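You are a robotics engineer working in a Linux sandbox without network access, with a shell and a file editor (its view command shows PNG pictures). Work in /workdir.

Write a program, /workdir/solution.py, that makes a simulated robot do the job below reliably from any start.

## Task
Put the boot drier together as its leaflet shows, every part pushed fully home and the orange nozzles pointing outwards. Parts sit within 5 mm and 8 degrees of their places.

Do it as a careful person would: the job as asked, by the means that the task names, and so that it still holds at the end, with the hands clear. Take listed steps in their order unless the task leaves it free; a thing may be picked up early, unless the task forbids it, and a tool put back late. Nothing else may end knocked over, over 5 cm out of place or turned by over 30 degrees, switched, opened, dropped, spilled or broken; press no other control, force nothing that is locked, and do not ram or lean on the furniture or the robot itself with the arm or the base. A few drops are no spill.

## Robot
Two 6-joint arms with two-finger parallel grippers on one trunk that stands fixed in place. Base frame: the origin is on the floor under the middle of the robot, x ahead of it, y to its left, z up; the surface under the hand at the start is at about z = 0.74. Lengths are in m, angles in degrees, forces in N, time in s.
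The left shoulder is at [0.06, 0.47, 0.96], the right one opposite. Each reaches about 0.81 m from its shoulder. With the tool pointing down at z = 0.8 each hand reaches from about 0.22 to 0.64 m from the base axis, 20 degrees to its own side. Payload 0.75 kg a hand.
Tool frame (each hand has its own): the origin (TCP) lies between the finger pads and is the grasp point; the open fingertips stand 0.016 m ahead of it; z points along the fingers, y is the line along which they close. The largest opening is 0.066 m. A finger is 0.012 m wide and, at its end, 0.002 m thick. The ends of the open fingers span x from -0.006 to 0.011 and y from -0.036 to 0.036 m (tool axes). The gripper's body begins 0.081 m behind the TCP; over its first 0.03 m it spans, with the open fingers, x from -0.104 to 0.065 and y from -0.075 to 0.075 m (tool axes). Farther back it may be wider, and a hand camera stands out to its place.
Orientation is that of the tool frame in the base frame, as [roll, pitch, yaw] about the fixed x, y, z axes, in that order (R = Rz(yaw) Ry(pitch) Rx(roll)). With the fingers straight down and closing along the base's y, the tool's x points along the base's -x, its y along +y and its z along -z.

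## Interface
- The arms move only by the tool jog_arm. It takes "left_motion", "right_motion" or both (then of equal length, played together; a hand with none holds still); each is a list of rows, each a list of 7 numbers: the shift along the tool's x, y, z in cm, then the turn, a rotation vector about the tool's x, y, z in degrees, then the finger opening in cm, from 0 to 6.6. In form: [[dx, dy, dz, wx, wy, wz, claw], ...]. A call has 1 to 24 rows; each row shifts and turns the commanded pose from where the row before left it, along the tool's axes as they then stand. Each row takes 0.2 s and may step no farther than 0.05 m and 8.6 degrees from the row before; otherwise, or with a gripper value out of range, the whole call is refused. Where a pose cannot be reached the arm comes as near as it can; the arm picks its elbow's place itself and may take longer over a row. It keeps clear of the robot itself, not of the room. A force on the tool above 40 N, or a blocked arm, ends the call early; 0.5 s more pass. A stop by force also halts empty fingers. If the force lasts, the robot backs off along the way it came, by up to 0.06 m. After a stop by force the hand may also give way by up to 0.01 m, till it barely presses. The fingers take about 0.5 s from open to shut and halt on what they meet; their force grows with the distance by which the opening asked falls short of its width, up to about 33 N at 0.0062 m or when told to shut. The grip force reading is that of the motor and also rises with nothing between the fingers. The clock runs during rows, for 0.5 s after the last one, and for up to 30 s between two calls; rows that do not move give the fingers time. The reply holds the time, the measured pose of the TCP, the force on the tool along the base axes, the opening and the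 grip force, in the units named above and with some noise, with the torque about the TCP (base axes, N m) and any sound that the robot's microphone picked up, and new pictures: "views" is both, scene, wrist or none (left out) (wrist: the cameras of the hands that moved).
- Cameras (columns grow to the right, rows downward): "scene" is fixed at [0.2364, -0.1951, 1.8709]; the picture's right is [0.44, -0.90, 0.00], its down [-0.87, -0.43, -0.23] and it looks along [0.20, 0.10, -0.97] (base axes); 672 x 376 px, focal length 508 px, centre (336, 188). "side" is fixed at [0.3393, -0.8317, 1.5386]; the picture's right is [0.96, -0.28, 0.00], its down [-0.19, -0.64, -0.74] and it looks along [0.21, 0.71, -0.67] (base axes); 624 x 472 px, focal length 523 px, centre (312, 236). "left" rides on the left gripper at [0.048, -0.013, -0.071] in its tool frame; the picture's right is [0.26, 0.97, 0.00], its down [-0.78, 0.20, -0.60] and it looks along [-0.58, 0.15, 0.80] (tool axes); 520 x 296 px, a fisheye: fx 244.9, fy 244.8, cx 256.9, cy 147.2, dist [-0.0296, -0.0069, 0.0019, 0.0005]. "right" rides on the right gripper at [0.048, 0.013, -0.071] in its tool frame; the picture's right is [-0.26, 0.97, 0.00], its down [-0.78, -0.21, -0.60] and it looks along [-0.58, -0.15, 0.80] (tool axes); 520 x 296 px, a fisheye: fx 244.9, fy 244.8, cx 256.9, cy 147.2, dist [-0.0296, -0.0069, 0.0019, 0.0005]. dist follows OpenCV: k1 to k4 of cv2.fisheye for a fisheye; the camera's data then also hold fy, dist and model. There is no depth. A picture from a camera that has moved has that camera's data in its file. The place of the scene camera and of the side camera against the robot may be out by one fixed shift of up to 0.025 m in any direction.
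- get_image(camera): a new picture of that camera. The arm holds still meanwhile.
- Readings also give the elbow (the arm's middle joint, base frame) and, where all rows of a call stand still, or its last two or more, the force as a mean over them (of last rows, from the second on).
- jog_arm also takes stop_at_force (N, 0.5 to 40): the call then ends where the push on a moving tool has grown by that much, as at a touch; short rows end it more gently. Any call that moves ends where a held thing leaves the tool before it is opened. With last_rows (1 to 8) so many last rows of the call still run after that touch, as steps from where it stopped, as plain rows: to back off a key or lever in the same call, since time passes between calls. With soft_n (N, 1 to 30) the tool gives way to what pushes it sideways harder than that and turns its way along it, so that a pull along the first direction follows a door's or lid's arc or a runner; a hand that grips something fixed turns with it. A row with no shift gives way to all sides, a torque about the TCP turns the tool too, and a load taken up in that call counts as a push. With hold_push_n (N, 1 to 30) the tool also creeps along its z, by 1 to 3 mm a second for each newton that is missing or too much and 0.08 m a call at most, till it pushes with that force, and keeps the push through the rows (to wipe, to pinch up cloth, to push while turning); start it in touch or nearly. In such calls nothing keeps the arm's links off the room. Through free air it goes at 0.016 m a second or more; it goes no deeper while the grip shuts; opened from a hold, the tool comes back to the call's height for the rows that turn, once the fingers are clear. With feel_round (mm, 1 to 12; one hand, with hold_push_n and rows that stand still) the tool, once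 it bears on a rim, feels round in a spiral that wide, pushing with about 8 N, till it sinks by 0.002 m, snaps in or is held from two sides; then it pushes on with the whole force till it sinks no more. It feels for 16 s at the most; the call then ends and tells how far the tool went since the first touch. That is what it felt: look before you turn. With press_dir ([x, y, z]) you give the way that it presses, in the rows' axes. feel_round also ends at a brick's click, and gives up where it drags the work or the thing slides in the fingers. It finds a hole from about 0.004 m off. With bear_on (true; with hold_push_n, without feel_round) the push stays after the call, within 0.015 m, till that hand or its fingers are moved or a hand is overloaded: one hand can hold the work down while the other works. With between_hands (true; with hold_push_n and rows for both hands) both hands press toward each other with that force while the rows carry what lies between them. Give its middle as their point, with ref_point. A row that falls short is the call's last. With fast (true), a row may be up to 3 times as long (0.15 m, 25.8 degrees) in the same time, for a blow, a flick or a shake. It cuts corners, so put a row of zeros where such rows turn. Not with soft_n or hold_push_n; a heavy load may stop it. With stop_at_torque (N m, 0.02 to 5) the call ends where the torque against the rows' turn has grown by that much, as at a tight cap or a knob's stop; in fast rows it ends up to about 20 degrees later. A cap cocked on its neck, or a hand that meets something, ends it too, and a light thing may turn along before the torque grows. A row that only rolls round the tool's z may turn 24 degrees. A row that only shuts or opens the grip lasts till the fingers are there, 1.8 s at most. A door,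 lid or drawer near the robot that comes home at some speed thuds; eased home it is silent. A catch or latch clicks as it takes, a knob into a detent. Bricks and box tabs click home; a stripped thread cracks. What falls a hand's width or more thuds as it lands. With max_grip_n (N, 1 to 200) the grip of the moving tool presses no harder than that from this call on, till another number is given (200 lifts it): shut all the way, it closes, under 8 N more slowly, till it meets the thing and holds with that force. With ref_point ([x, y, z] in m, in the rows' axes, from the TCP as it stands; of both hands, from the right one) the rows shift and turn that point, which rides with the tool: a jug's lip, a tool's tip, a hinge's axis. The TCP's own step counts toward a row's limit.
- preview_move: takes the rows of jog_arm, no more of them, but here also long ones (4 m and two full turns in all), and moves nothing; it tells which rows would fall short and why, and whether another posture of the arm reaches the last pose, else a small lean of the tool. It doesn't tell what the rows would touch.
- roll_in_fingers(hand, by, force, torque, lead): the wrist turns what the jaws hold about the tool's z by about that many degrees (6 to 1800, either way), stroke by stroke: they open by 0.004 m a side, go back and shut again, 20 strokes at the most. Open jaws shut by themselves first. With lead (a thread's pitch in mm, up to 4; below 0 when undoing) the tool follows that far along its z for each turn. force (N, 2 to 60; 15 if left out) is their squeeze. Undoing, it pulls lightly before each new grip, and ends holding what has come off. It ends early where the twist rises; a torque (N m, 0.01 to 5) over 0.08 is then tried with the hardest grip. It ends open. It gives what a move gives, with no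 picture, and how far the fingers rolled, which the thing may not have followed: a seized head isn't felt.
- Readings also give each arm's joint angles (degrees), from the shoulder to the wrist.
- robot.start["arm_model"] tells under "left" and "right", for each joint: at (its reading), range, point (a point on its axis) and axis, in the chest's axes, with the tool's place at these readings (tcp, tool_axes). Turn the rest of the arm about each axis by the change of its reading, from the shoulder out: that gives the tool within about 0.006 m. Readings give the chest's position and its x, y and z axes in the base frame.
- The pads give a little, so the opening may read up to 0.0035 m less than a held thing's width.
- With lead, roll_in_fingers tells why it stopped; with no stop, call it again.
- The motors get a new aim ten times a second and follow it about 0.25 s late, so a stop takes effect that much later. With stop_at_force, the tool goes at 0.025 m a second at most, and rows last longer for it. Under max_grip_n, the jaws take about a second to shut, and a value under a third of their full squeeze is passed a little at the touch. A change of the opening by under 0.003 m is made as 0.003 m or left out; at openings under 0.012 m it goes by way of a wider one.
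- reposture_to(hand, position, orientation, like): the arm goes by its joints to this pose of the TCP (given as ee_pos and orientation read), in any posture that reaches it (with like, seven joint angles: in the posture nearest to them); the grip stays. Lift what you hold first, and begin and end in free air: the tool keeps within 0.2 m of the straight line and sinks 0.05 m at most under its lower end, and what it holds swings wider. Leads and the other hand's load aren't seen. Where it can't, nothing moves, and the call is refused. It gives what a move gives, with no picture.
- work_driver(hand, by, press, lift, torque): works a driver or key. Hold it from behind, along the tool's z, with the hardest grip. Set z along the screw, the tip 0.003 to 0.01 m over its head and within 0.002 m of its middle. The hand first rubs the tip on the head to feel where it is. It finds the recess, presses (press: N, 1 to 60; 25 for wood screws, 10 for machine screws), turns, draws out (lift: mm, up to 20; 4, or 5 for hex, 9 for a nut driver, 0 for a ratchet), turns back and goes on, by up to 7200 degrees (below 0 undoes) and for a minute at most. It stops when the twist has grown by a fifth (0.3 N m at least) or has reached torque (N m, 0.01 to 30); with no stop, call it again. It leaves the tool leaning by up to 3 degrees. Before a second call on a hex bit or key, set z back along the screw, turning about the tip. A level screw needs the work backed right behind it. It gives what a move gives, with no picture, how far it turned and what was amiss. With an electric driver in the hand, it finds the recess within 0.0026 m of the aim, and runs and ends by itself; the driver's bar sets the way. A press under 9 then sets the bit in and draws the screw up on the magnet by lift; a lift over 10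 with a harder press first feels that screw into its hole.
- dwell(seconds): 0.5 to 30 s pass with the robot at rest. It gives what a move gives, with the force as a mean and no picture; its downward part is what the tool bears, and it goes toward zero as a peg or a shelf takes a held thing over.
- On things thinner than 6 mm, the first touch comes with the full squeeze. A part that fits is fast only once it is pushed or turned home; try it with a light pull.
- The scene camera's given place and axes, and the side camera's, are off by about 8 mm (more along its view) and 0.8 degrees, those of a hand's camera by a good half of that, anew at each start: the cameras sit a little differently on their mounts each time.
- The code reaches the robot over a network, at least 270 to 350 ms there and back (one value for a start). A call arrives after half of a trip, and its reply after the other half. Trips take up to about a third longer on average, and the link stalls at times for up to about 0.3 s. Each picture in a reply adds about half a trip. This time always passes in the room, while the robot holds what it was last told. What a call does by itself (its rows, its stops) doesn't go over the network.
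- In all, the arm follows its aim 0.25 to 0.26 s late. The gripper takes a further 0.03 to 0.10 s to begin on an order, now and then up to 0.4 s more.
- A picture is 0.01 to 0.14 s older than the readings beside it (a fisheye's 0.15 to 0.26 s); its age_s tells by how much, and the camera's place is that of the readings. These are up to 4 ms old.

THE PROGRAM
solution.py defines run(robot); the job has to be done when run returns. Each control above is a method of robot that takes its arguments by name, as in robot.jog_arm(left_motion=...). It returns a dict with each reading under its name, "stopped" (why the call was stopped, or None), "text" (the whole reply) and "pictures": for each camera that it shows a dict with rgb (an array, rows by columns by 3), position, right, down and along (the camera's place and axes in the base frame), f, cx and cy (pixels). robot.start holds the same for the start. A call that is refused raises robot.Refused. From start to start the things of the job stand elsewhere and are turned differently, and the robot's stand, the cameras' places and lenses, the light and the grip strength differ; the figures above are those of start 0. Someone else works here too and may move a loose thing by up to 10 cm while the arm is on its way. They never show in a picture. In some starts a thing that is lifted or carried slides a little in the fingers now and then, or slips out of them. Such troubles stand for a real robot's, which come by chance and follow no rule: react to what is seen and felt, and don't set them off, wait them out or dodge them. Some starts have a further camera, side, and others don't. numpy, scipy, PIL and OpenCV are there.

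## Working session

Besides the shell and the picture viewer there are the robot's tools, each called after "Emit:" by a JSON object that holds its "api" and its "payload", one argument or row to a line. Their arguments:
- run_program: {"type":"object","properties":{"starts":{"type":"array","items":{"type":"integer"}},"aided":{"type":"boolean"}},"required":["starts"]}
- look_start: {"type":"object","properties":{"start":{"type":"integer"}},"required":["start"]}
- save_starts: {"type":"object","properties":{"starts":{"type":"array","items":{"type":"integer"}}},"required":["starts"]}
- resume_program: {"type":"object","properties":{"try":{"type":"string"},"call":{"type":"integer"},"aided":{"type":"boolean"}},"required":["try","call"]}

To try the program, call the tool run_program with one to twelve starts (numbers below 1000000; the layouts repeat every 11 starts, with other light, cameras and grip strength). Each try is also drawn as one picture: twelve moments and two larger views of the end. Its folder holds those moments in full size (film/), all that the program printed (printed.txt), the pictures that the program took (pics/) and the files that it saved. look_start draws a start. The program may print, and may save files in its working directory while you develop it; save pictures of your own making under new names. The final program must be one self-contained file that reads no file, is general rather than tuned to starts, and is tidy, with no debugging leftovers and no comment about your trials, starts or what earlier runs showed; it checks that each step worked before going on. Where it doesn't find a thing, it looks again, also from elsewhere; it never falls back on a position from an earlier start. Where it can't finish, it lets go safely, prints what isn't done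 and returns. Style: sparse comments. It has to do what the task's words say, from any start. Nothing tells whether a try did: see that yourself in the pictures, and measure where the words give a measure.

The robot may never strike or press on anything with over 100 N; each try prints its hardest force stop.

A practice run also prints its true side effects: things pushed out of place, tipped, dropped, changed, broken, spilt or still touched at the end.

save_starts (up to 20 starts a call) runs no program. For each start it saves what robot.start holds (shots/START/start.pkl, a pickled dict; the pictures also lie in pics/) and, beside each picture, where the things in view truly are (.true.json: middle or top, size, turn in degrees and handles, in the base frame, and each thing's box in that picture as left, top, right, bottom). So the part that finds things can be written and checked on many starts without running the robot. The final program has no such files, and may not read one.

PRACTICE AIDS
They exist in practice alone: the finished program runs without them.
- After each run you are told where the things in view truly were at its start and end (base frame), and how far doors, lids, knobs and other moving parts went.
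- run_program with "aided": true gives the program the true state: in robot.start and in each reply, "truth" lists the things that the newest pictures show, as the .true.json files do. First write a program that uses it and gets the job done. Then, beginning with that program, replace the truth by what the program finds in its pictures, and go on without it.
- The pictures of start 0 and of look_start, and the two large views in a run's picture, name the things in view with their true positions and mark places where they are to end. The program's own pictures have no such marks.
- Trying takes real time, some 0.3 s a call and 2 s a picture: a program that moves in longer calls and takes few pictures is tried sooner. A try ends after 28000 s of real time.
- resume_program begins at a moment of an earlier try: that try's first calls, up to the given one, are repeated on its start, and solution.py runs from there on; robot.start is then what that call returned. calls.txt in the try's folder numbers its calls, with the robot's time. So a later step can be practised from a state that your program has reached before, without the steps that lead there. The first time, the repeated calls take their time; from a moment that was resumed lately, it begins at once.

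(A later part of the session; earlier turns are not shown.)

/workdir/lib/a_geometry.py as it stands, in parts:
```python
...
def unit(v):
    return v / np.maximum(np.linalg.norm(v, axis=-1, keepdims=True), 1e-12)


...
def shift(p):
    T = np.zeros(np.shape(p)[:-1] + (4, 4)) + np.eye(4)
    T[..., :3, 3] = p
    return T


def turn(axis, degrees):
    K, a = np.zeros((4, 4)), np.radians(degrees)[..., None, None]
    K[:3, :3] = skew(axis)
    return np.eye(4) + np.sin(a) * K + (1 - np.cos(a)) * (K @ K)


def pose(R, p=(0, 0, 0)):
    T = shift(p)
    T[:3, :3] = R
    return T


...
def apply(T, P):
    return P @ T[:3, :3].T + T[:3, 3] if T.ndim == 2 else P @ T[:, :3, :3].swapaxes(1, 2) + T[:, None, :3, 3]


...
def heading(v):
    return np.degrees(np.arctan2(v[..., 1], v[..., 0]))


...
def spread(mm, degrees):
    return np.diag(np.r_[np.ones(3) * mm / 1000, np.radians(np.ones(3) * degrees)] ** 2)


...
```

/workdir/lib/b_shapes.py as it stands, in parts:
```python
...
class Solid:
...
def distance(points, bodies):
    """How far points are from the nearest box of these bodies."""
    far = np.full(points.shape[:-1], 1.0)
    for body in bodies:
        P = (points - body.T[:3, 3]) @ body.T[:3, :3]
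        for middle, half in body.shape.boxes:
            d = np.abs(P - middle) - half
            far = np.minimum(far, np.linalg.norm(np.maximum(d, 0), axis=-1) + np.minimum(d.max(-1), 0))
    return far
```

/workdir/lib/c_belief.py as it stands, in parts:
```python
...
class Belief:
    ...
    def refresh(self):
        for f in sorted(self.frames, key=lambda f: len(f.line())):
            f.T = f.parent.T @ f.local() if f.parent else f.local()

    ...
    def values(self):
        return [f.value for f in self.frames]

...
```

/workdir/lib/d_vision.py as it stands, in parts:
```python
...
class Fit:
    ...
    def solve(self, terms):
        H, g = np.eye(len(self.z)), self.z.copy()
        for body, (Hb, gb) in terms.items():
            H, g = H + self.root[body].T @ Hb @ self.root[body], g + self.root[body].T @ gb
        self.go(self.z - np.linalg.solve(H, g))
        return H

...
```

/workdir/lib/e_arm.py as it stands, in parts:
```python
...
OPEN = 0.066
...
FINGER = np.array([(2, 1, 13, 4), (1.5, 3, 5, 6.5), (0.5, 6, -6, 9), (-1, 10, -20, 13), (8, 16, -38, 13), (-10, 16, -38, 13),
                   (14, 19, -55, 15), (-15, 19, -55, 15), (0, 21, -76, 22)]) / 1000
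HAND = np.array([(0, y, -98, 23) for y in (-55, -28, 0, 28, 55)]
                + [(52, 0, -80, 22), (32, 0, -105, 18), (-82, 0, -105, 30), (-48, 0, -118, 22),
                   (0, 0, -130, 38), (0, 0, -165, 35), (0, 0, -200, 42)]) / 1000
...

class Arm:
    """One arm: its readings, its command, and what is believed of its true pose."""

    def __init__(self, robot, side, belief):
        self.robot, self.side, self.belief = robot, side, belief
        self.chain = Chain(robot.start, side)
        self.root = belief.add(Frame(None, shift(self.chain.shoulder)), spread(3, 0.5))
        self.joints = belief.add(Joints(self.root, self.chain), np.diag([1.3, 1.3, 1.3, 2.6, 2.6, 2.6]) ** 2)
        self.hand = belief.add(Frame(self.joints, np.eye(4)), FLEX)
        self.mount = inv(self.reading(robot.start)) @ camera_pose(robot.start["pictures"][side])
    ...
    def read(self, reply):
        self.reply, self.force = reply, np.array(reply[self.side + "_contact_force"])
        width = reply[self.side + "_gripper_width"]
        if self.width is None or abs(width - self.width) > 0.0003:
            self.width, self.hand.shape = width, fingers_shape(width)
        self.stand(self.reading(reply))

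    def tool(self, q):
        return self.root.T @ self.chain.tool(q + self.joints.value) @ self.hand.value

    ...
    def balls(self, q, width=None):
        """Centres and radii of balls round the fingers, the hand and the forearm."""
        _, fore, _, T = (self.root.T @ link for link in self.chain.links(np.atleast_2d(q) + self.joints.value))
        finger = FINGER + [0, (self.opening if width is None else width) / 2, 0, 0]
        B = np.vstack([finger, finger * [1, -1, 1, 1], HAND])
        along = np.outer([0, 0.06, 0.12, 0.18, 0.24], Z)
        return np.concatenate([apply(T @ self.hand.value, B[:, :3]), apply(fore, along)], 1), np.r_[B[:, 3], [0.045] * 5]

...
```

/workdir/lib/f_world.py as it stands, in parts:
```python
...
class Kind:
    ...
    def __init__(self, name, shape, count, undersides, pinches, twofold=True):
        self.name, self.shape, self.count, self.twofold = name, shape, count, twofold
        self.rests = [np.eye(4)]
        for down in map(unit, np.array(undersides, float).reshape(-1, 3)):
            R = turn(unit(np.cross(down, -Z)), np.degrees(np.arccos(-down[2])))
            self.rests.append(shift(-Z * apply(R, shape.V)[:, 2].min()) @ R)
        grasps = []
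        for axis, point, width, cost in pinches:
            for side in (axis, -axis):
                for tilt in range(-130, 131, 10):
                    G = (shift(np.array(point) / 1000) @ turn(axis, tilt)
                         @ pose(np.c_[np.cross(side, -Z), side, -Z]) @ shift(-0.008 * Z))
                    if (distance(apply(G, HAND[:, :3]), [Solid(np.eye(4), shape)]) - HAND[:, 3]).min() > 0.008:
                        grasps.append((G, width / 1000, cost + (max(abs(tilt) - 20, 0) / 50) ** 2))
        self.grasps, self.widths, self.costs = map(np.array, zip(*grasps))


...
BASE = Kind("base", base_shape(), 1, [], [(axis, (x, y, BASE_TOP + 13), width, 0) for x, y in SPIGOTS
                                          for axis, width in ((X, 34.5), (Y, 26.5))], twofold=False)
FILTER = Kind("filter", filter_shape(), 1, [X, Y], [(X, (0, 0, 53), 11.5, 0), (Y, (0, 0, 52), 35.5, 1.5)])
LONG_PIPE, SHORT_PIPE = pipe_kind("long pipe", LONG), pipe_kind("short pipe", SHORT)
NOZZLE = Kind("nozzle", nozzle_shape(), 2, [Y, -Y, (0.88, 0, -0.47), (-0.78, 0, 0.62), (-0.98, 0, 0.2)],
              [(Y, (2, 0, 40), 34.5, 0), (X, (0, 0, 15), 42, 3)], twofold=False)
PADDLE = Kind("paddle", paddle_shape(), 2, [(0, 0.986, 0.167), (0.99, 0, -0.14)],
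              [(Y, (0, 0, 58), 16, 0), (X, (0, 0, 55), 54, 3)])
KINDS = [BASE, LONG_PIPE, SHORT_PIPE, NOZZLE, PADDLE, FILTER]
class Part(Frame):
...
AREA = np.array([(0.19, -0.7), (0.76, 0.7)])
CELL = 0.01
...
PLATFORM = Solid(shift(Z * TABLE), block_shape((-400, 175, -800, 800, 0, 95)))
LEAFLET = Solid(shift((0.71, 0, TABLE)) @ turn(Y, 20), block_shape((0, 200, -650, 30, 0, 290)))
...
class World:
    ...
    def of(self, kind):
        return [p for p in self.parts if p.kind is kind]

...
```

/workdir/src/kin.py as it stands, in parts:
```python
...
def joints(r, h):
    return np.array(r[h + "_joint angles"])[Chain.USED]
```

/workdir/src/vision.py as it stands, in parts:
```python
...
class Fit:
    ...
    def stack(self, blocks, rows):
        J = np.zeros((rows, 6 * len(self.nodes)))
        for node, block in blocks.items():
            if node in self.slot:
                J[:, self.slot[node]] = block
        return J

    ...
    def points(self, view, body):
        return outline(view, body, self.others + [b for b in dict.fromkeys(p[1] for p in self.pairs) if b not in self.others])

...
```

```bash
cd /workdir; cat > lib/g_plan.py <<'E'
from f_world import *

# ---------------------------------------------------------------- planning

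BACK, RISE, MARGIN = 0.055, 0.045, 0.04


def opening_for(width):
    return min(OPEN, width + 0.028)


class Room:
    """What one arm has to keep clear of."""

    def __init__(self, world, arm, skip=(), alone=False):
        self.arm, self.cloth = arm, world.cloth
        self.bodies = [PLATFORM, LEAFLET] + [p for p in world.parts if p not in skip and p is not arm.held]
        self.others = [a.balls(a.q) for a in world.arms.values() if a is not arm and not alone]
        self.load = apply(arm.held.value, arm.held.shape.P[::8]) if arm.held and not alone else np.zeros((0, 3))

    def clearance(self, q, width=None):
        """For each posture: the distance from the nearest hard thing, and the height over cloth."""
        C, r = self.arm.balls(q, width)
        own = np.linalg.norm(C[:, 2 * len(FINGER):-8, None] - C[:, None, -5:], axis=-1) - r[2 * len(FINGER):-8, None] - 0.025
        C, r = np.concatenate([C, apply(self.arm.tool(q), self.load)], 1), np.r_[r, np.zeros(len(self.load))]
        far = np.minimum(distance(C, self.bodies), C[..., 2] - TABLE - 0.016 * (r > 0.014))
        for D, s in self.others:
            far = np.minimum(far, cKDTree(D[0]).query(C)[0] - s.max() - 0.01)
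        cell = np.clip((C[..., :2] - AREA[0]) / CELL + 0.5, 0, np.array(self.cloth.shape) - 1).astype(int)
        heap = self.cloth[cell[..., 0], cell[..., 1]]
        over = np.where(heap > 0, C[..., 2] - r - TABLE - heap, 1.0).min(1)
        return np.where(own.min((1, 2)) > 0, (far - r).min(1), -1.0), over

    def grasp_costs(self, kind, T, among=True):
        """What each grasp costs for taking or leaving a part at T; infinite where it won't do."""
        G = T @ kind.grasps
        q, room = self.arm.solve(np.stack([G, G @ shift(-Z * BACK / 2), G @ shift(-Z * BACK), shift(Z * RISE) @ G]))
        room = np.where(np.abs(q - q[0]).max((0, 2)) < 50, np.minimum(room[0], room.min(0) + 0.15), -1)
        costs = np.full(len(G), np.inf)
        for width in np.unique(kind.widths):
            k = np.flatnonzero((room > 0) & (kind.widths == width) & among)
            if len(k):
                hard, over = (a.reshape(4, -1).min(0) for a in self.clearance(q[:, k].reshape(-1, 6), opening_for(width)))
                costs[k] = np.where(hard > 0.003, 3 * np.maximum(1 - room[k], 0) ** 2 + 8 * np.maximum(1 - hard / 0.022, 0) ** 2
                                    + 100 * np.maximum(0.005 - over, 0), np.inf)
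        return costs

    def path_cost(self, points, floor):
        """Length and risk of going through these postures by the joints."""
        cost = 0.0
        for a, b in zip(points, points[1:]):
            ends = self.arm.balls(np.linspace(a, b, 5))[0]
            length = np.linalg.norm(np.diff(ends, axis=0), axis=-1).sum(0).max()
            hard, over = self.clearance(np.linspace(a, b, int(length / 0.012) + 2))
            if hard.min() < floor:
                return np.inf
            cost += length * np.mean(1 + 30 * np.maximum(1 - hard / MARGIN, 0) ** 2 + 300 * np.maximum(0.02 - over, 0))
        return cost

    def route(self, goal):
        """A safe way by the joints, or None."""
        arm, ends = self.arm, np.array([self.arm.q, goal])
        floor = min(0.012, self.clearance(ends)[0].min() - 0.002)
        raised = []
        for q in ends:
            T = arm.tool(q)
            inward = unit((arm.root.T[:3, 3] - T[:3, 3]) * [1, 1, 0])
            moves = [Z * up + inward * back - T[:3, 2] * out for up in (0.05, 0.11, 0.18) for back in (0, 0.08) for out in (0, 0.06)]
            Q, room = arm.solve(shift(np.array(moves)) @ T)
            vias = [[]] + [[v] for v in Q[(room > -0.2) & (np.abs(Q - q).max(1) < 70)]]
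            raised.append([(self.path_cost([q, *v], floor), v) for v in vias])
        best = (np.inf, None)
        for known, a, b in sorted(((ca + cb, a, b) for ca, a in raised[0] for cb, b in raised[1]), key=lambda r: r[0]):
            first, last = (a or [ends[0]])[0], (b or [goal])[0]
            if known + np.linalg.norm(arm.tool(first)[:3, 3] - arm.tool(last)[:3, 3]) < best[0] * 0.8:
                best = min(best, (known + self.path_cost([first, last], floor), [*a, *b, goal]), key=lambda r: r[0])
        return best[1]


def transfer(world, part, targets):
    """The cheapest way to bring a part to one of these poses in one go: cost, arm, grasp number and pose."""
    best = (np.inf, None, None, None)
    for arm in world.arms.values():
        room = Room(world, arm, [part], alone=True)
        take = room.grasp_costs(part.kind, part.T) + part.kind.costs
        for T in targets:
            costs = take + room.grasp_costs(part.kind, T, np.isfinite(take))
            if costs.min() < best[0]:
                best = (costs.min(), arm, costs.argmin(), T)
    return best
E
cat > tmp/t15.py <<'E'
import sys,pickle,time; sys.path[:0]=['/workdir/lib']
from g_plan import *
D=pickle.load(open('/workdir/runs/008_start11/log.pkl','rb'))
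LAY=pickle.load(open('/workdir/tmp/lay.pkl','rb'))
KIND={'boot drier base':BASE,'charcoal filter':FILTER,'boot nozzle':NOZZLE,'glove paddle':PADDLE,'long pipe':LONG_PIPE,'short pipe':SHORT_PIPE}
class F: start=D['start']
def world(i):
    W=World(F)
    for n,T,s in LAY[i]:
        if n in KIND: p=Part(KIND[n],T); W.belief.add(p,spread(1,1)); W.parts.append(p)
    return W
def seats(B):
    out=[(FILTER,[B@shift(Z*0.02)])]
    at=lambda x,y,z:B@shift(np.array([x,y,z])/1000)
    out+=[(LONG_PIPE,[at(x,40,55)]) for x in (-70,70)]
    out+=[(NOZZLE,[at(x,40,55+LONG-SPIGOT)@turn(Z,180*(x<0))]) for x in (-70,70)]
    out+=[(SHORT_PIPE,[at(x,-40,55)]) for x in (-70,70)]
    out+=[(PADDLE,[at(x,-40,55+SHORT-SPIGOT)]) for x in (-70,70)]
    return out
def tilt(G): return int(round(np.degrees(np.arccos(-G[2,2]))))
def trial(i,x,y,yaw,verbose=False):
    W=world(i); b=W.of(BASE)[0]; y0=b.T[1,3]; yaw0=heading(b.T[:,0])
    b.value=shift((x,y0 if y is None else y,TABLE))@turn(Z,yaw0 if yaw is None else yaw); W.belief.refresh(); out=[]
    for kind,Ts in seats(b.T):
        if kind.twofold: Ts=Ts+[Ts[0]@turn(Z,180)]
        r=min(((*transfer(W,p,Ts),p) for p in W.of(kind) if not p.seated),key=lambda r:r[0]); c,arm,g,T,p=r
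        p.value=Ts[0] if T is None else T; p.seated=True; W.belief.refresh()
        out.append((c,'--' if arm is None else f"{arm.side[0]}{'XY'[int(abs(kind.grasps[g][1,1])>0.9)]}{tilt(kind.grasps[g])}"))
    return out
if __name__=='__main__':
    for a in sys.argv[1:]:
        x,y,yaw=eval(a); print('base',x,y,yaw); t=time.time()
        for i in range(11): print(i,' '.join(f"{s:>5}:{c:4.1f}" for c,s in trial(i,x,y,yaw)))
        print(round(time.time()-t,1),'s')
E
OMP_NUM_THREADS=1 python tmp/t15.py 0.30,0,-90 0.36,0,-90 0.30,None,None
```

```text
base 0.3 0 -90
0  rX20: 2.9  lY20: 0.0  lY20: 0.0  rY30: 2.2  rX20: 8.5  lX20: 1.6  lX20: 0.0  rY40: 3.0  rX20: 3.0
1  rX20: 4.9  lY20: 0.0  lY20: 0.0  rY30: 0.7  rY10: 1.0  lX20: 1.8  lX20: 0.0  rX30: 3.0  rX20: 3.0
2  rX20: 2.7  lY20: 0.0  lY20: 0.0  rY30: 0.6   rY0: 0.6  lX20: 1.5  lX20: 0.0  rX30: 3.0  rX20: 3.0
3    --: inf  lY20: 0.0  lY20: 0.0  rY40: 0.6  rY30: 2.1  lX20: 1.9  lX20: 0.0  rY40: 3.0  rY60: 4.6
4    --: inf  lY20: 0.0  lY20: 0.0  rY30: 0.3  rY20: 1.6  lX20: 1.6  lX20: 0.0  rX30: 3.0  rX20: 4.1
5  rX20: 2.8  lY20: 0.0  lY20: 0.1  rY30: 0.0   rY0: 0.6  lX20: 1.5  lX20: 0.0  rY40: 3.0  rX20: 3.0
6  rX30: 6.6  lY20: 0.0  lY20: 0.0    --: inf  rY20: 0.6  lX20: 1.7  lX20: 0.0  rY40: 3.0  rY60: 4.6
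7  rY20:11.4  lY20: 0.0  lY20: 0.0  rY20: 4.2  rX10: 6.6  lX20: 1.7  lX20: 0.0  rY40: 3.0  rX20: 3.0
8  rX20: 3.0  lY20: 0.0  lX40: 0.2  rY30: 1.6  rY20: 0.0  lX20: 1.5  lX20: 0.0  rX30: 3.0  rX20: 3.0
9    --: inf  lY20: 0.0  lY20: 0.0  rY40: 1.4   rY0: 1.0  lX20: 1.6  lX20: 0.0  rX30: 3.0  rX20: 3.0
10  rX30: 6.6  lY10: 0.0  lY20: 0.0  rY20: 8.5  rY30: 2.5  lX20: 1.6  lX20: 0.0  rX30: 3.0  rY60: 4.6
5.8 s
base 0.36 0 -90
0  rX20: 2.9  lY20: 0.0  lX50: 0.7  rY30: 4.9   rX0: 9.2  lX50: 1.6  lX20: 0.2  rY40: 3.0  rX20: 3.0
1  rX30: 4.8  lY20: 0.0  lX50: 0.7  rY30: 3.5  rY10: 1.0  lX50: 1.8  lX20: 0.2  rY40: 3.0  rY60: 4.6
2  rX20: 2.7  lY20: 0.0  lY30: 1.1  rY40: 2.0  rY10: 1.0  lX20: 1.5  lX20: 0.2  rY40: 3.0  rX30: 3.0
3    --: inf  lY20: 0.0  lY30: 1.1  rY40: 0.6  rY30: 2.1  lX20: 1.9  lX20: 0.2  rY40: 3.0    --: inf
4    --: inf  lY20: 0.0  lY30: 1.1  rY40: 0.4  rY20: 1.6  lX20: 1.6  lX20: 0.2  rY40: 3.0    --: inf
5  rX20: 2.8  lY20: 0.0  lY30: 1.1  rY40: 0.2  rY10: 1.0  lX20: 1.5  lX20: 0.2  rY40: 3.0  rX20: 3.0
6  rX30: 6.3  lY20: 0.0  lY30: 1.1    --: inf  rY20: 0.6  lX20: 1.7  lX20: 0.2  rY40: 3.0  rY60: 8.9
7  rY20:11.4  lY20: 0.0  lY30: 1.1    --: inf   rX0: 6.8  lX20: 1.7  lX20: 0.2  rY40: 3.0  rX20: 3.0
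8  rX20: 3.0  lY20: 0.0  lX50: 0.6  rY40: 3.6  rY10: 1.0  lX50: 1.5  lX20: 0.2  rY40: 3.0  rX20: 3.0
9    --: inf  lY20: 0.0  lY30: 1.1  rY40: 1.4  rY10: 1.2  lX20: 1.6  lX20: 0.2  rY40: 3.0  rX30: 3.0
10  rX30: 6.3  lY10: 0.0  lY30: 1.1    --: inf  rY20: 0.0  lX20: 1.6  lX20: 0.2  rY40: 3.1  rY60: 8.9
5.3 s
base 0.3 None None
0  rX20: 2.9  lY20: 0.0  lY20: 0.0    --: inf   rX0: 9.6  lX20: 1.6  lX20: 0.0  rY40: 3.0  rX20: 3.0
1  rX20: 5.1  lY20: 0.0  lX10: 0.0    --: inf   rY0: 4.0  lX20: 1.8  lX20: 0.0  rY40: 3.0  rX20: 3.0
2  rX20: 2.7  lY20: 0.0  lX20: 0.0  rY40: 2.0   rY0: 0.7  lX20: 1.5  lX20: 0.0  rY40: 3.0  rX30: 3.0
3    --: inf  lY20: 0.0  lX10: 0.0    --: inf    --: inf  lX20: 1.9  lX20: 0.0  rY40: 4.1  rX20: 3.0
4    --: inf  lY20: 0.0   lX0: 0.0  rY60: 9.9  rY20: 2.8  lX20: 1.6  lX20: 0.0  rY40: 4.1  rX20: 3.0
5  rX20: 2.8  lY20: 0.0  lX40: 0.5  rY30: 0.0   rY0: 0.6  lX20: 1.5  lX20: 0.0  rY40: 3.0  rX20: 3.0
6  rX30: 7.7  lY20: 0.0  lX10: 0.0    --: inf  rY20: 0.7  lX20: 1.7  lX20: 0.0  rY40: 3.0  rX20: 3.0
7  rY20:11.4  lY20: 0.0  lX20: 0.0    --: inf   rX0: 6.9  lX20: 1.7  lX20: 0.0  rY40: 3.0  rX20: 3.0
8  rX20: 3.0  lY20: 0.0  lY30: 2.1  rY20: 0.2  rY10: 0.5  lX20: 1.5    --: inf  rX20: 3.0  rX20: 3.0
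9    --: inf  lY20: 0.0  lY20: 0.0  rY40: 1.6  rY10: 1.2  lX20: 1.6  lX20: 0.0  rX30: 3.0  rX20: 3.0
10    --: inf  lY10: 0.0   lX0: 0.0    --: inf  rY20: 0.4  lX20: 1.6  lX20: 0.0  rY40: 5.0  rX30: 3.0
5.7 s
```

```bash
cd /workdir; cat > tmp/t16.py <<'E'
import sys; sys.path[:0]=['/workdir/tmp']
from t15 import *
def show(i,kind,n,Tseat=None):
    W=world(i); b=W.of(BASE)[0]; b.value=shift((0.3,0,TABLE))@turn(Z,-90); W.belief.refresh()
    p=W.of(kind)[n]; arm=W.arms['right']; R=Room(W,arm,[p],alone=True)
    G=p.T@kind.grasps
    q,room=arm.solve(np.stack([G, G @ shift(-Z * BACK / 2), G @ shift(-Z * BACK), shift(Z * RISE) @ G]))
    print('layout',i,kind.name,p.T[:3,3],heading(p.T[:,0]))
    for k in range(len(G)):
        if room[:,k].min()>-0.6 and tilt(kind.grasps[k])<=70:
            h=R.clearance(q[:,k],opening_for(kind.widths[k]))[0]
            per={}
            C,r=arm.balls(q[:,k],opening_for(kind.widths[k]))
            for bd in R.bodies:
                d=distance(C,[bd])-r
                if d.min()<0.015: per[getattr(getattr(bd,'kind',0),'name','fixed')]=(int(d.min()*1000),int(d.min(0).argmin()))
            print(' ','XY'[int(abs(kind.grasps[k][1,1])>0.9)],tilt(kind.grasps[k]),'z',G[k][:2,2].round(2),'x',G[k][:3,0].round(1),'room',room[:,k].round(1),'clear',(h*1000).round(0),per)
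for i in (3,4,9,7): show(i,FILTER,0)
E
OMP_NUM_THREADS=1 python tmp/t16.py
```

```text
layout 3 filter [ 0.649 -0.159  0.744] -92.0
  X 30 z [ 0.5  -0.02] x [ 0.9 -0.   0.5] room [0.3 0.7 1.  0.6] clear [ 2. 18. 44. 25.] {'nozzle': (1, 1)}
  X 40 z [ 0.64 -0.02] x [ 0.8 -0.   0.6] room [0.6 1.  1.3 0.9] clear [-1.  9. 18. 26.] {'nozzle': (1, 1), 'paddle': (9, 25)}
  X 50 z [ 0.77 -0.03] x [ 0.6 -0.   0.8] room [0.7 1.1 1.3 1.1] clear [-0. -1. -4. 12.] {'nozzle': (2, 1), 'paddle': (-4, 25)}
  X 60 z [ 0.87 -0.03] x [ 0.5 -0.   0.9] room [0.7 1.  1.3 1. ] clear [-4. -8. -7.  0.] {'nozzle': (2, 1), 'paddle': (-6, 25)}
  X 70 z [ 0.94 -0.03] x [ 0.3 -0.   0.9] room [0.5 0.8 1.  0.9] clear [-27. -23. -14.  -4.] {'nozzle': (2, 1), 'paddle': (-6, 25)}
  X 30 z [ 0.5  -0.02] x [-0.9  0.  -0.5] room [0.3 0.7 1.  0.6] clear [ 3. 19. 44. 25.] {'nozzle': (2, 10)}
  X 40 z [ 0.64 -0.02] x [-0.8  0.  -0.6] room [0.6 1.  1.3 0.9] clear [ 0. 14. 35. 25.] {'nozzle': (3, 10)}
  X 50 z [ 0.77 -0.03] x [-0.6  0.  -0.8] room [0.7 1.1 1.3 1.1] clear [-1.  1. 20. 20.] {'nozzle': (3, 10)}
  X 60 z [ 0.87 -0.03] x [-0.5  0.  -0.9] room [0.7 1.  1.3 1. ] clear [-2. -7.  6.  6.] {'nozzle': (3, 10), 'paddle': (14, 23)}
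  X 70 z [ 0.94 -0.03] x [-0.3  0.  -0.9] room [0.5 0.8 1.  0.9] clear [-17. -22. -13.  -1.] {'nozzle': (3, 10), 'paddle': (0, 27)}
layout 4 filter [ 0.623 -0.169  0.744] -91.0
  X 20 z [ 0.34 -0.01] x [ 0.9 -0.   0.3] room [0.4 0.7 1.  0.6] clear [-1.  9. 27. 17.] {'nozzle': (-1, 3)}
  X 30 z [ 0.5  -0.01] x [ 0.9 -0.   0.5] room [0.8 1.1 1.4 1.1] clear [ 2. 12. 29. 17.] {'nozzle': (1, 2), 'paddle': (9, 7)}
  X 40 z [ 0.64 -0.01] x [ 0.8 -0.   0.6] room [1.  1.3 1.4 1.3] clear [-1.  8. 19. 18.] {'nozzle': (3, 2), 'paddle': (0, 7)}
  X 50 z [ 0.77 -0.01] x [ 0.6 -0.   0.8] room [1.  1.1 1.2 1.2] clear [-4. -3. -2. 13.] {'nozzle': (4, 1), 'paddle': (-4, 7)}
  X 60 z [ 0.87 -0.02] x [ 0.5 -0.   0.9] room [1.  1.3 1.5 1.3] clear [-15.  -8.  -4.   1.] {'nozzle': (4, 1), 'paddle': (-14, 8)}
  X 70 z [ 0.94 -0.02] x [ 0.3 -0.   0.9] room [0.8 1.  1.3 1.2] clear [-27. -23. -14.  -3.] {'nozzle': (4, 1), 'paddle': (-21, 8)}
  X 20 z [ 0.34 -0.01] x [-0.9  0.  -0.3] room [0.4 0.7 1.  0.6] clear [-3. 10. 28. 16.] {'nozzle': (-2, 12)}
  X 30 z [ 0.5  -0.01] x [-0.9  0.  -0.5] room [0.8 1.1 1.4 1.1] clear [ 1. 14. 31. 16.] {'nozzle': (1, 12), 'paddle': (10, 15)}
  X 40 z [ 0.64 -0.01] x [-0.8  0.  -0.6] room [1.  1.3 1.4 1.3] clear [ 1. 10. 23. 16.] {'nozzle': (3, 11), 'paddle': (0, 15)}
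  X 50 z [ 0.77 -0.01] x [-0.6  0.  -0.8] room [1.  1.1 1.2 1.2] clear [-4. -2. 12. 16.] {'nozzle': (5, 10), 'paddle': (-4, 15)}
  X 60 z [ 0.87 -0.02] x [-0.5  0.  -0.9] room [1.  1.3 1.5 1.3] clear [-15.  -8.   2.   6.] {'nozzle': (5, 10), 'paddle': (-14, 17)}
  X 70 z [ 0.94 -0.02] x [-0.3  0.  -0.9] room [0.8 1.  1.3 1.2] clear [-21. -22. -13.  -1.] {'nozzle': (5, 10), 'paddle': (-21, 17)}
  Y 30 z [0.01 0.5 ] x [0.  0.9 0.5] room [-0.1  0.2  0.4  0.1] clear [ 2. 13. 22. 36.] {'nozzle': (5, 5), 'paddle': (2, 16)}
  Y 40 z [0.01 0.64] x [0.  0.8 0.6] room [0.  0.3 0.5 0.3] clear [-1.  5. 13. 29.] {'nozzle': (1, 5), 'paddle': (-1, 16)}
  Y 50 z [0.01 0.77] x [0.  0.6 0.8] room [0.  0.3 0.5 0.3] clear [ 0. -2.  5. 22.] {'nozzle': (-1, 3), 'paddle': (1, 16)}
  Y 60 z [0.02 0.87] x [0.  0.5 0.9] room [-0.1  0.1  0.3  0.2] clear [-5. -5. -3. 13.] {'nozzle': (-4, 3), 'paddle': (0, 17)}
  Y 70 z [0.02 0.94] x [0.  0.3 0.9] room [-0.4 -0.2 -0.   0. ] clear [-28. -19. -10.   2.] {'nozzle': (-4, 0), 'paddle': (0, 15)}
  Y 30 z [0.01 0.5 ] x [-0.  -0.9 -0.5] room [-0.1  0.2  0.4  0.1] clear [ 3. 14. 18. 37.] {'nozzle': (7, 13), 'paddle': (2, 6)}
  Y 40 z [0.01 0.64] x [-0.  -0.8 -0.6] room [0.  0.3 0.5 0.3] clear [-4.  7.  9. 31.] {'nozzle': (-4, 23), 'paddle': (-1, 6)}
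  Y 50 z [0.01 0.77] x [-0.  -0.6 -0.8] room [0.  0.3 0.5 0.3] clear [-12.  -0.   1.  24.] {'nozzle': (-11, 23), 'paddle': (0, 6)}
  Y 60 z [0.02 0.87] x [-0.  -0.5 -0.9] room [-0.1  0.1  0.3  0.2] clear [-21.  -4.  -5.   7.] {'nozzle': (-21, 23), 'paddle': (0, 8)}
  Y 70 z [0.02 0.94] x [-0.  -0.3 -0.9] room [-0.4 -0.2 -0.   0. ] clear [-27.  -5.  -5.  -8.] {'nozzle': (-26, 23), 'paddle': (0, 7)}
layout 9 filter [ 0.655 -0.26   0.744] -87.0
  X 10 z [0.17 0.01] x [1.  0.1 0.2] room [-0.   0.2  0.2 -0.1] clear [-7.  2. 16. 10.] {'paddle': (-6, 3)}
  X 20 z [0.34 0.02] x [0.9 0.  0.3] room [0.7 0.8 0.8 0.8] clear [-3.  6. 19. 11.] {'paddle': (-2, 3)}
  X 30 z [0.5  0.03] x [0.9 0.  0.5] room [1.1 1.4 1.4 1.2] clear [ 1. 10. 23. 11.] {'nozzle': (9, 25), 'paddle': (0, 2)}
  X 40 z [0.64 0.03] x [0.8 0.  0.6] room [0.5 0.5 0.6 0.8] clear [-1.  9. 18. 11.] {'nozzle': (0, 25), 'paddle': (1, 2)}
  X 50 z [0.76 0.04] x [0.6 0.  0.8] room [0.2 0.2 0.3 0.2] clear [ 0. -1. -3. 11.] {'nozzle': (0, 25), 'paddle': (3, 2)}
  X 60 z [0.86 0.05] x [0.5 0.  0.9] room [0.7 0.8 1.  0.5] clear [-4. -8. -5.  1.] {'nozzle': (-7, 16), 'paddle': (4, 2)}
  X 70 z [0.94 0.05] x [0.3 0.  0.9] room [1.  1.3 1.5 1.4] clear [-27. -22. -14.  -3.] {'nozzle': (-22, 16), 'paddle': (4, 1)}
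  X 10 z [0.17 0.01] x [-1.  -0.1 -0.2] room [-0.   0.2  0.2 -0.1] clear [-8.  3. 17. 10.] {'paddle': (-8, 12)}
  X 20 z [0.34 0.02] x [-0.9 -0.  -0.3] room [0.7 1.  1.3 0.9] clear [-5.  7. 21. 10.] {'paddle': (-4, 12)}
  X 30 z [0.5  0.03] x [-0.9 -0.  -0.5] room [1.1 1.4 1.5 1.4] clear [-1. 12. 25. 10.] {'nozzle': (11, 23), 'paddle': (0, 12)}
  X 40 z [0.64 0.03] x [-0.8 -0.  -0.6] room [0.5 0.5 0.6 0.8] clear [ 1. 15. 31.  9.] {'nozzle': (1, 23), 'paddle': (2, 11)}
  X 50 z [0.76 0.04] x [-0.6 -0.  -0.8] room [0.2 0.2 0.3 0.2] clear [-1.  2. 21.  9.] {'nozzle': (0, 23), 'paddle': (3, 11)}
  X 60 z [0.86 0.05] x [-0.5 -0.  -0.9] room [0.7 0.8 1.  0.5] clear [-2. -7.  6.  7.] {'nozzle': (-6, 6), 'paddle': (4, 11)}
  X 70 z [0.94 0.05] x [-0.3 -0.  -0.9] room [0.9 0.7 0.6 1.2] clear [-17. -22. -13.  -1.] {'nozzle': (-22, 6), 'paddle': (4, 10)}
layout 7 filter [ 0.632 -0.268  0.744] -86.0
  X 10 z [0.17 0.01] x [1.  0.1 0.2] room [0.5 0.5 0.5 0.5] clear [-4.  5. 18. 17.] {'paddle': (-4, 5)}
  X 20 z [0.34 0.02] x [0.9 0.1 0.3] room [0.8 0.8 0.8 0.7] clear [-8.  1. 14. 17.] {'paddle': (-8, 5)}
  X 30 z [0.5  0.03] x [0.9 0.1 0.5] room [1.1 1.2 1.3 1.3] clear [-13.  -1.  12.  17.] {'nozzle': (8, 25), 'paddle': (-13, 5)}
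  X 40 z [0.64 0.04] x [0.8 0.1 0.6] room [0.3 0.3 0.4 0.6] clear [-9. -4.  9. 15.] {'nozzle': (1, 25), 'paddle': (-8, 3)}
  X 50 z [0.76 0.05] x [0.6 0.  0.8] room [0.1 0.2 0.3 0.1] clear [-12.  -2.  -2.  13.] {'nozzle': (2, 7), 'paddle': (-12, 4)}
  X 60 z [0.86 0.06] x [0.5 0.  0.9] room [0.9 1.  1.1 0.6] clear [-10.  -8.  -4.   1.] {'nozzle': (-7, 7), 'paddle': (-9, 3)}
  X 70 z [0.94 0.07] x [0.3 0.  0.9] room [1.2 1.5 1.6 1.5] clear [-27. -23. -14.  -3.] {'nozzle': (-17, 8), 'paddle': (-9, 3)}
  X 10 z [0.17 0.01] x [-1.  -0.1 -0.2] room [0.6 0.8 1.  0.8] clear [-4.  4. 16. 15.] {'paddle': (-4, 13)}
  X 20 z [0.34 0.02] x [-0.9 -0.1 -0.3] room [1.1 1.4 1.6 1.4] clear [-8.  0. 13. 15.] {'paddle': (-7, 13)}
  X 30 z [0.5  0.03] x [-0.9 -0.1 -0.5] room [1.1 1.2 1.3 1.5] clear [-12.  -1.  10.  14.] {'nozzle': (3, 23), 'paddle': (-12, 13)}
  X 40 z [0.64 0.04] x [-0.8 -0.1 -0.6] room [0.3 0.3 0.4 0.6] clear [-13.  -4.   8.  14.] {'nozzle': (-13, 23), 'paddle': (-9, 13)}
  X 50 z [0.76 0.05] x [-0.6 -0.  -0.8] room [0.1 0.2 0.3 0.1] clear [-24.  -3.  10.  12.] {'nozzle': (-23, 23), 'paddle': (-10, 14)}
  X 60 z [0.86 0.06] x [-0.5 -0.  -0.9] room [0.9 1.  1.1 0.6] clear [-24.  -7.   5.  -3.] {'nozzle': (-24, 23), 'paddle': (-9, 14)}
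  X 70 z [0.94 0.07] x [-0.3 -0.  -0.9] room [0.6 0.5 0.4 0.9] clear [-17. -22. -13. -21.] {'nozzle': (-20, 23), 'paddle': (-9, 12)}
  Y 10 z [-0.01  0.17] x [-0.1  1.   0.2] room [-0.1  0.  -0.1 -0.1] clear [10. 17. 25. 29.] {'paddle': (10, 14)}
  Y 20 z [-0.02  0.34] x [-0.1  0.9  0.3] room [0.1 0.2 0.2 0.2] clear [ 5. 10. 17. 28.] {'paddle': (5, 14)}
  Y 30 z [-0.03  0.5 ] x [-0.1  0.9  0.5] room [0.1 0.3 0.4 0.3] clear [ 3.  3.  9. 25.] {'nozzle': (14, 14), 'paddle': (3, 12)}
  Y 40 z [-0.04  0.64] x [-0.1  0.8  0.6] room [0.  0.2 0.3 0.3] clear [ 2. -1.  0. 21.] {'nozzle': (14, 14), 'paddle': (-1, 12)}
  Y 50 z [-0.05  0.76] x [-0.   0.6  0.8] room [-0.1 -0.   0.1  0.2] clear [ 2. -4. -3. 17.] {'nozzle': (14, 16), 'paddle': (-3, 12)}
  Y 60 z [-0.06  0.86] x [-0.   0.5  0.9] room [-0.4 -0.3 -0.2 -0. ] clear [-5. -4. -5. 13.] {'nozzle': (12, 16), 'paddle': (-5, 11)}
  Y 10 z [-0.01  0.17] x [ 0.1 -1.  -0.2] room [-0.1  0.  -0.1 -0.1] clear [12. 17. 21. 26.] {'paddle': (11, 4)}
  Y 20 z [-0.02  0.34] x [ 0.1 -0.9 -0.3] room [0.1 0.2 0.2 0.2] clear [ 6. 10. 13. 26.] {'paddle': (6, 4)}
  Y 30 z [-0.03  0.5 ] x [ 0.1 -0.9 -0.5] room [0.1 0.3 0.4 0.3] clear [ 3.  4.  5. 24.] {'paddle': (3, 23)}
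  Y 40 z [-0.04  0.64] x [ 0.1 -0.8 -0.6] room [0.  0.2 0.3 0.3] clear [ 1. -1. -2. 22.] {'nozzle': (14, 4), 'paddle': (-2, 0)}
  Y 50 z [-0.05  0.76] x [ 0.  -0.6 -0.8] room [-0.1 -0.   0.1  0.2] clear [ 2. -4. -5. 14.] {'nozzle': (14, 6), 'paddle': (-4, 1)}
  Y 60 z [-0.06  0.86] x [ 0.  -0.5 -0.9] room [-0.4 -0.3 -0.2 -0. ] clear [-5. -4. -6.  5.] {'nozzle': (12, 6), 'paddle': (-5, 2)}
```

```bash
cd /workdir; python - <<'E'
import re
def sub(f,a,b):
    s=open(f).read(); assert s.count(a)==1,(f,a,s.count(a)); open(f,'w').write(s.replace(a,b))
sub('lib/b_shapes.py','''    """How far points are from the nearest box of these bodies."""
    far = np.full(points.shape[:-1], 1.0)
    for body in bodies:
        P = (points - body.T[:3, 3]) @ body.T[:3, :3]
        for middle, half in body.shape.boxes:
            d = np.abs(P - middle) - half
            far = np.minimum(far, np.linalg.norm(np.maximum(d, 0), axis=-1) + np.minimum(d.max(-1), 0))
    return far''','''    """How far points are from the nearest of these bodies, at the least, and up to 0.1 m."""
    far = np.full(points.shape[:-1], 0.1)
    for body in bodies:
        P = (points - body.T[:3, 3]) @ body.T[:3, :3]
        near = np.all((P > body.shape.V.min(0) - 0.1) & (P < body.shape.V.max(0) + 0.1), axis=-1)
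        P = P[near]
        for (N, d), (middle, half) in zip(body.shape.solids, body.shape.boxes) if len(P) else ():
            outside = np.linalg.norm(np.maximum(np.abs(P - middle) - half, 0), axis=-1)
            close = outside < 0.04
            outside[close] = np.maximum((P[close] @ N.T + d).max(-1), outside[close] - (outside[close] == 0))
            far[near] = np.minimum(far[near], outside)
    return far''')
sub('lib/e_arm.py','''        finger = FINGER + [0, (self.opening if width is None else width) / 2, 0, 0]
        B = np.vstack([finger, finger * [1, -1, 1, 1], HAND])
        along = np.outer([0, 0.06, 0.12, 0.18, 0.24], Z)
        return np.concatenate([apply(T @ self.hand.value, B[:, :3]), apply(fore, along)], 1), np.r_[B[:, 3], [0.045] * 5]''',
'''        C, r = hand_balls(T @ self.hand.value, self.opening if width is None else width)
        return np.concatenate([C, apply(fore, np.outer([0, 0.06, 0.12, 0.18, 0.24], Z))], 1), np.r_[r, [0.045] * 5]''')
sub('lib/e_arm.py','''class Arm:
''','''def hand_balls(T, width):
    """Centres and radii of balls round the fingers and the hand, for several poses."""
    aside = np.multiply.outer(np.ones(len(T)) * width / 2, Y)
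    C = [apply(T @ shift(side * aside), FINGER[:, :3] * [1, side, 1]) for side in (1, -1)]
    return np.concatenate([*C, apply(T, HAND[:, :3])], 1), np.r_[FINGER[:, 3], FINGER[:, 3], HAND[:, 3]]


class Arm:
''')
sub('lib/f_world.py','''                    if (distance(apply(G, HAND[:, :3]), [Solid(np.eye(4), shape)]) - HAND[:, 3]).min() > 0.008:
                        grasps.append((G, width / 1000, cost + (max(abs(tilt) - 20, 0) / 50) ** 2))
        self.grasps, self.widths, self.costs = map(np.array, zip(*grasps))''','''                    for spare, tight in ((28, 0), (14, 1.5))[:1 + (width < 50)]:
                        opening = min(OPEN, (width + spare) / 1000)
                        C, r = hand_balls(G @ shift(np.outer([0, -0.015, -0.03], Z)), opening)
                        if (distance(C, [Solid(np.eye(4), shape)]) - r - 0.006 * (r > 0.016)).min() > 0.001:
                            grasps.append((G, width / 1000, opening, cost + tight + (max(abs(tilt) - 20, 0) / 50) ** 2))
        self.grasps, self.widths, self.openings, self.costs = map(np.array, zip(*grasps))''')
sub('lib/g_plan.py','''        costs = np.full(len(G), np.inf)
        for width in np.unique(kind.widths):
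            k = np.flatnonzero((room > 0) & (kind.widths == width) & among)
            if len(k):
                hard, over = (a.reshape(4, -1).min(0) for a in self.clearance(q[:, k].reshape(-1, 6), opening_for(width)))
                costs[k] = np.where(hard > 0.003, 3 * np.maximum(1 - room[k], 0) ** 2 + 8 * np.maximum(1 - hard / 0.022, 0) ** 2
                                    + 100 * np.maximum(0.005 - over, 0), np.inf)
        return costs''','''        costs, k = np.full(len(G), np.inf), np.flatnonzero((room > 0) & among)
        if len(k):
            hard, over = (a.reshape(4, -1).min(0) for a in self.clearance(q[:, k].reshape(-1, 6), np.tile(kind.openings[k], 4)))
            costs[k] = np.where(hard > 0.003, 3 * np.maximum(1 - room[k], 0) ** 2 + 10 * np.maximum(1 - hard / 0.02, 0) ** 2
                                + 100 * np.maximum(0.005 - over, 0), np.inf)
        return costs''')
sub('lib/g_plan.py','''def opening_for(width):
    return min(OPEN, width + 0.028)


''','')
E
cat > tmp/t17.py <<'E'
import sys; sys.path[:0]=['/workdir/tmp']
from t15 import *
for k in KINDS: print(k.name,len(k.grasps))
for x in eval(sys.argv[1]):
  for y in eval(sys.argv[2]):
    for yaw in eval(sys.argv[3]):
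        C=np.array([[c for c,s in trial(i,x,y,yaw)] for i in range(11)])
        print(x,y,yaw,'inf',np.isinf(C).sum(0),'mean',np.minimum(C,15).mean(0).round(1),'tot',np.minimum(C,15).sum(1).mean().round(1),flush=True)
E
export OMP_NUM_THREADS=1; (python tmp/t17.py "(0.29,0.32)" "(-0.06,-0.03,0.0)" "(-90,)" > /tmp/o1 &  python tmp/t17.py "(0.31,)" "(-0.06,-0.02,)" "(-105,-75,-60)" > /tmp/o2; wait; cat /tmp/o1 /tmp/o2)
```

```text
base 392
long pipe 348
short pipe 432
nozzle 178
paddle 162
filter 194
0.29 -0.06 -90 inf [0 0 0 0 1 0 0 0 0] mean [5.2 0.  1.8 0.6 2.8 1.5 7.2 1.8 2.6] tot 23.5
0.29 -0.03 -90 inf [0 0 0 0 0 0 0 0 0] mean [5.2 0.  0.9 1.1 1.6 1.5 1.  1.8 2.7] tot 16.0
0.29 0.0 -90 inf [0 0 0 0 0 0 0 0 0] mean [5.5 0.  0.  1.9 1.6 1.5 0.  1.8 2.7] tot 15.1
0.32 -0.06 -90 inf [ 0  0 11  0  0  0  0  0  0] mean [ 5.2  0.  15.   1.   1.5  1.5  7.2  1.8  2.9] tot 36.1
0.32 -0.03 -90 inf [0 0 0 0 0 0 0 0 0] mean [5.3 0.  1.  1.4 1.6 1.5 1.7 1.8 2.8] tot 17.2
0.32 0.0 -90 inf [0 0 0 2 0 0 0 0 0] mean [5.3 0.  0.5 3.6 1.  1.5 0.  1.8 2.8] tot 16.6
base 392
long pipe 348
short pipe 432
nozzle 178
paddle 162
filter 194
0.31 -0.06 -105 inf [0 0 1 0 0 0 0 0 0] mean [5.2 0.  4.2 0.7 1.5 1.5 0.8 2.2 2.8] tot 18.9
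0.31 -0.06 -75 inf [0 0 0 0 0 0 0 0 0] mean [5.3 0.  1.5 0.9 1.4 1.5 7.2 1.8 3.1] tot 22.7
0.31 -0.06 -60 inf [0 0 0 0 0 0 0 0 1] mean [5.2 0.  0.9 0.9 1.3 1.5 7.2 1.8 4.1] tot 23.0
0.31 -0.02 -105 inf [0 0 0 0 0 0 0 0 0] mean [5.2 0.  0.6 1.3 1.6 1.5 0.  2.  2.8] tot 15.0
0.31 -0.02 -75 inf [0 0 0 0 0 0 0 0 0] mean [5.4 0.  0.8 1.9 1.6 1.5 7.2 1.8 2.8] tot 23.1
0.31 -0.02 -60 inf [0 0 0 2 0 0 0 0 0] mean [5.2 0.  0.1 3.7 1.  1.5 7.2 1.8 2.7] tot 23.2
```

```bash
cd /workdir; grep -n "def true_pose" -A14 tmp/t12.py; python - <<'E'
import pickle,json
D=pickle.load(open('/workdir/runs/008_start20/log.pkl','rb'))
r=D['log'][0]['r']['left']; print({k:(v if k!='truth' else '...') for k,v in r.items()})
for t in D['log'][2]['truth'][:6]: print(t)
E
cat runs/008_start20/calls.txt | cut -c1-150 | head -20
```

```text
5:def true_pose(t):
6-    T=shift(np.array(t['centre']))@turn(Z,t['yaw'])
7-    if t.get('tilt'): T=T@turn(Y,t['tilt'])
8-    o=OFF.get(t['name'],(0,0,t['size'][2]/2)); return T@shift(np.array([o[0],o[1],-o[2]]))
9-LAY={}
10-for k in range(11,22):
11-    D=pickle.load(open(f'runs/008_start{k}/log.pkl','rb')); th={}
12-    for l in D['log']:
13-        for t in l['truth']:
14-            if 'size' in t: th[t['name'],round(t['centre'][0],2),round(t['centre'][1],2)]=t
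15-    LAY[k%11]=[(t['name'],true_pose(t),t['size']) for t in th.values()]
16-    get=lambda n:[(T,s) for m,T,s in LAY[k%11] if m==n]
17-    B=get('boot drier base')[0][0]; P=ring(240,150,8,0)/1000; P=np.vstack([P,*[np.linspace(P[i],P[(i+1)%16],20) for i in (3,7,11,15)]])+[0,0,0.005]
18-    tr=[Solid(get(n)[0][0],tray_shape(*(np.array(get(n)[0][1])*1000))) for n in ('pipe tray','nozzle tray')]
19-    g=np.array([[distance(apply(shift(-X*d)@B,P),[t]).min() for t in tr] for d in np.arange(0,0.29,0.02)])*1000
{'stopped': None, 'text': "time_s: 4.7\nleft_ee_pos: [0.3954, 0.3534, 1.0626]\nleft_orientation: [179.6, 17.0, 179.7]\nleft_contact_force: [5.5, -3.2, 2.3]\nleft_ft_torque: [-0.05, 0.13, 0.07]\nleft_gripper_width: 0.0661\nleft_grasp_force: 0.1\nleft_joint angles: [23.0, -11.0, 0.0, 103.3, -7.1, 72.2, 24.0]\nleft_elbow: [0.0609, 0.469, 1.2662]\nright_ee_pos: [0.3381, -0.7041, 1.043]\nright_orientation: [178.9, -1.5, 179.8]\nright_contact_force: [1.3, 0.0, 3.8]\nright_ft_torque: [0.07, 0.05, -0.03]\nright_gripper_width: 0.0661\nright_grasp_force: 0.0\nright_joint angles: [-40.0, 2.1, 0.0, 90.8, -0.2, 89.0, -39.8]\nright_elbow: [0.114, -0.5149, 1.2581]\nleft joints allow a turn about the tool's z of: [200.0, -150.0]\nchest position: [-0.0001, 0.0, 0.96]\nchest axes: [[1.0, 0.0, 0.0], [0.0, 1.0, 0.0], [0.0, 0.0, 1.0]]", 'time_s': 4.7, 'left_ee_pos': [0.3954, 0.3534, 1.0626], 'left_orientation': [179.6, 17.0, 179.7], 'left_contact_force': [5.5, -3.2, 2.3], 'left_ft_torque': [-0.05, 0.13, 0.07], 'left_gripper_width': 0.0661, 'left_grasp_force': 0.1, 'left_joint angles': [23.0, -11.0, 0.0, 103.3, -7.1, 72.2, 24.0], 'left_elbow': [0.0609, 0.469, 1.2662], 'right_ee_pos': [0.3381, -0.7041, 1.043], 'right_orientation': [178.9, -1.5, 179.8], 'right_contact_force': [1.3, 0.0, 3.8],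 'right_ft_torque': [0.07, 0.05, -0.03], 'right_gripper_width': 0.0661, 'right_grasp_force': 0.0, 'right_joint angles': [-40.0, 2.1, 0.0, 90.8, -0.2, 89.0, -39.8], 'right_elbow': [0.114, -0.5149, 1.2581], "left joints allow a turn about the tool's z of": [200.0, -150.0], 'chest position': [-0.0001, 0.0, 0.96], 'chest axes': [[1.0, 0.0, 0.0], [0.0, 1.0, 0.0], [0.0, 0.0, 1.0]], 'truth': '...'}
{'name': 'boot drier base', 'centre': [0.599, 0.036, 0.777], 'size': [0.24, 0.158, 0.075], 'yaw': -76.0, 'tilt': 0, 'foot_top_z': [0.74, 0.815]}
{'name': 'long pipe', 'centre': [0.585, 0.362, 0.823], 'size': [0.042, 0.034, 0.158], 'yaw': -90.0, 'tilt': 0, 'foot_top_z': [0.744, 0.902]}
{'name': 'short pipe', 'centre': [0.495, 0.361, 0.788], 'size': [0.042, 0.034, 0.088], 'yaw': -90.0, 'tilt': 0, 'foot_top_z': [0.744, 0.832]}
{'name': 'boot nozzle', 'centre': [0.552, -0.209, 0.783], 'size': [0.07, 0.036, 0.077], 'yaw': -87.0, 'tilt': 0, 'foot_top_z': [0.744, 0.821]}
{'name': 'glove paddle', 'centre': [0.468, -0.218, 0.788], 'size': [0.054, 0.034, 0.088], 'yaw': -87.0, 'tilt': 0, 'foot_top_z': [0.744, 0.832]}
{'name': 'long pipe', 'centre': [0.585, 0.272, 0.823], 'size': [0.042, 0.034, 0.158], 'yaw': -90.0, 'tilt': 0, 'foot_top_z': [0.744, 0.902]}
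1 1.0 s reposture_to
2 2.0 s reposture_to
3 4.7 s jog_arm
4 8.3 s jog_arm
5 8.6 s get_image
6 9.1 s get_image
7 9.6 s get_image
8 12.0 s jog_arm
9 12.3 s get_image
10 15.3 s jog_arm
11 15.7 s get_image
12 18.3 s jog_arm
13 18.7 s get_image
14 21.5 s jog_arm
15 21.8 s get_image
```

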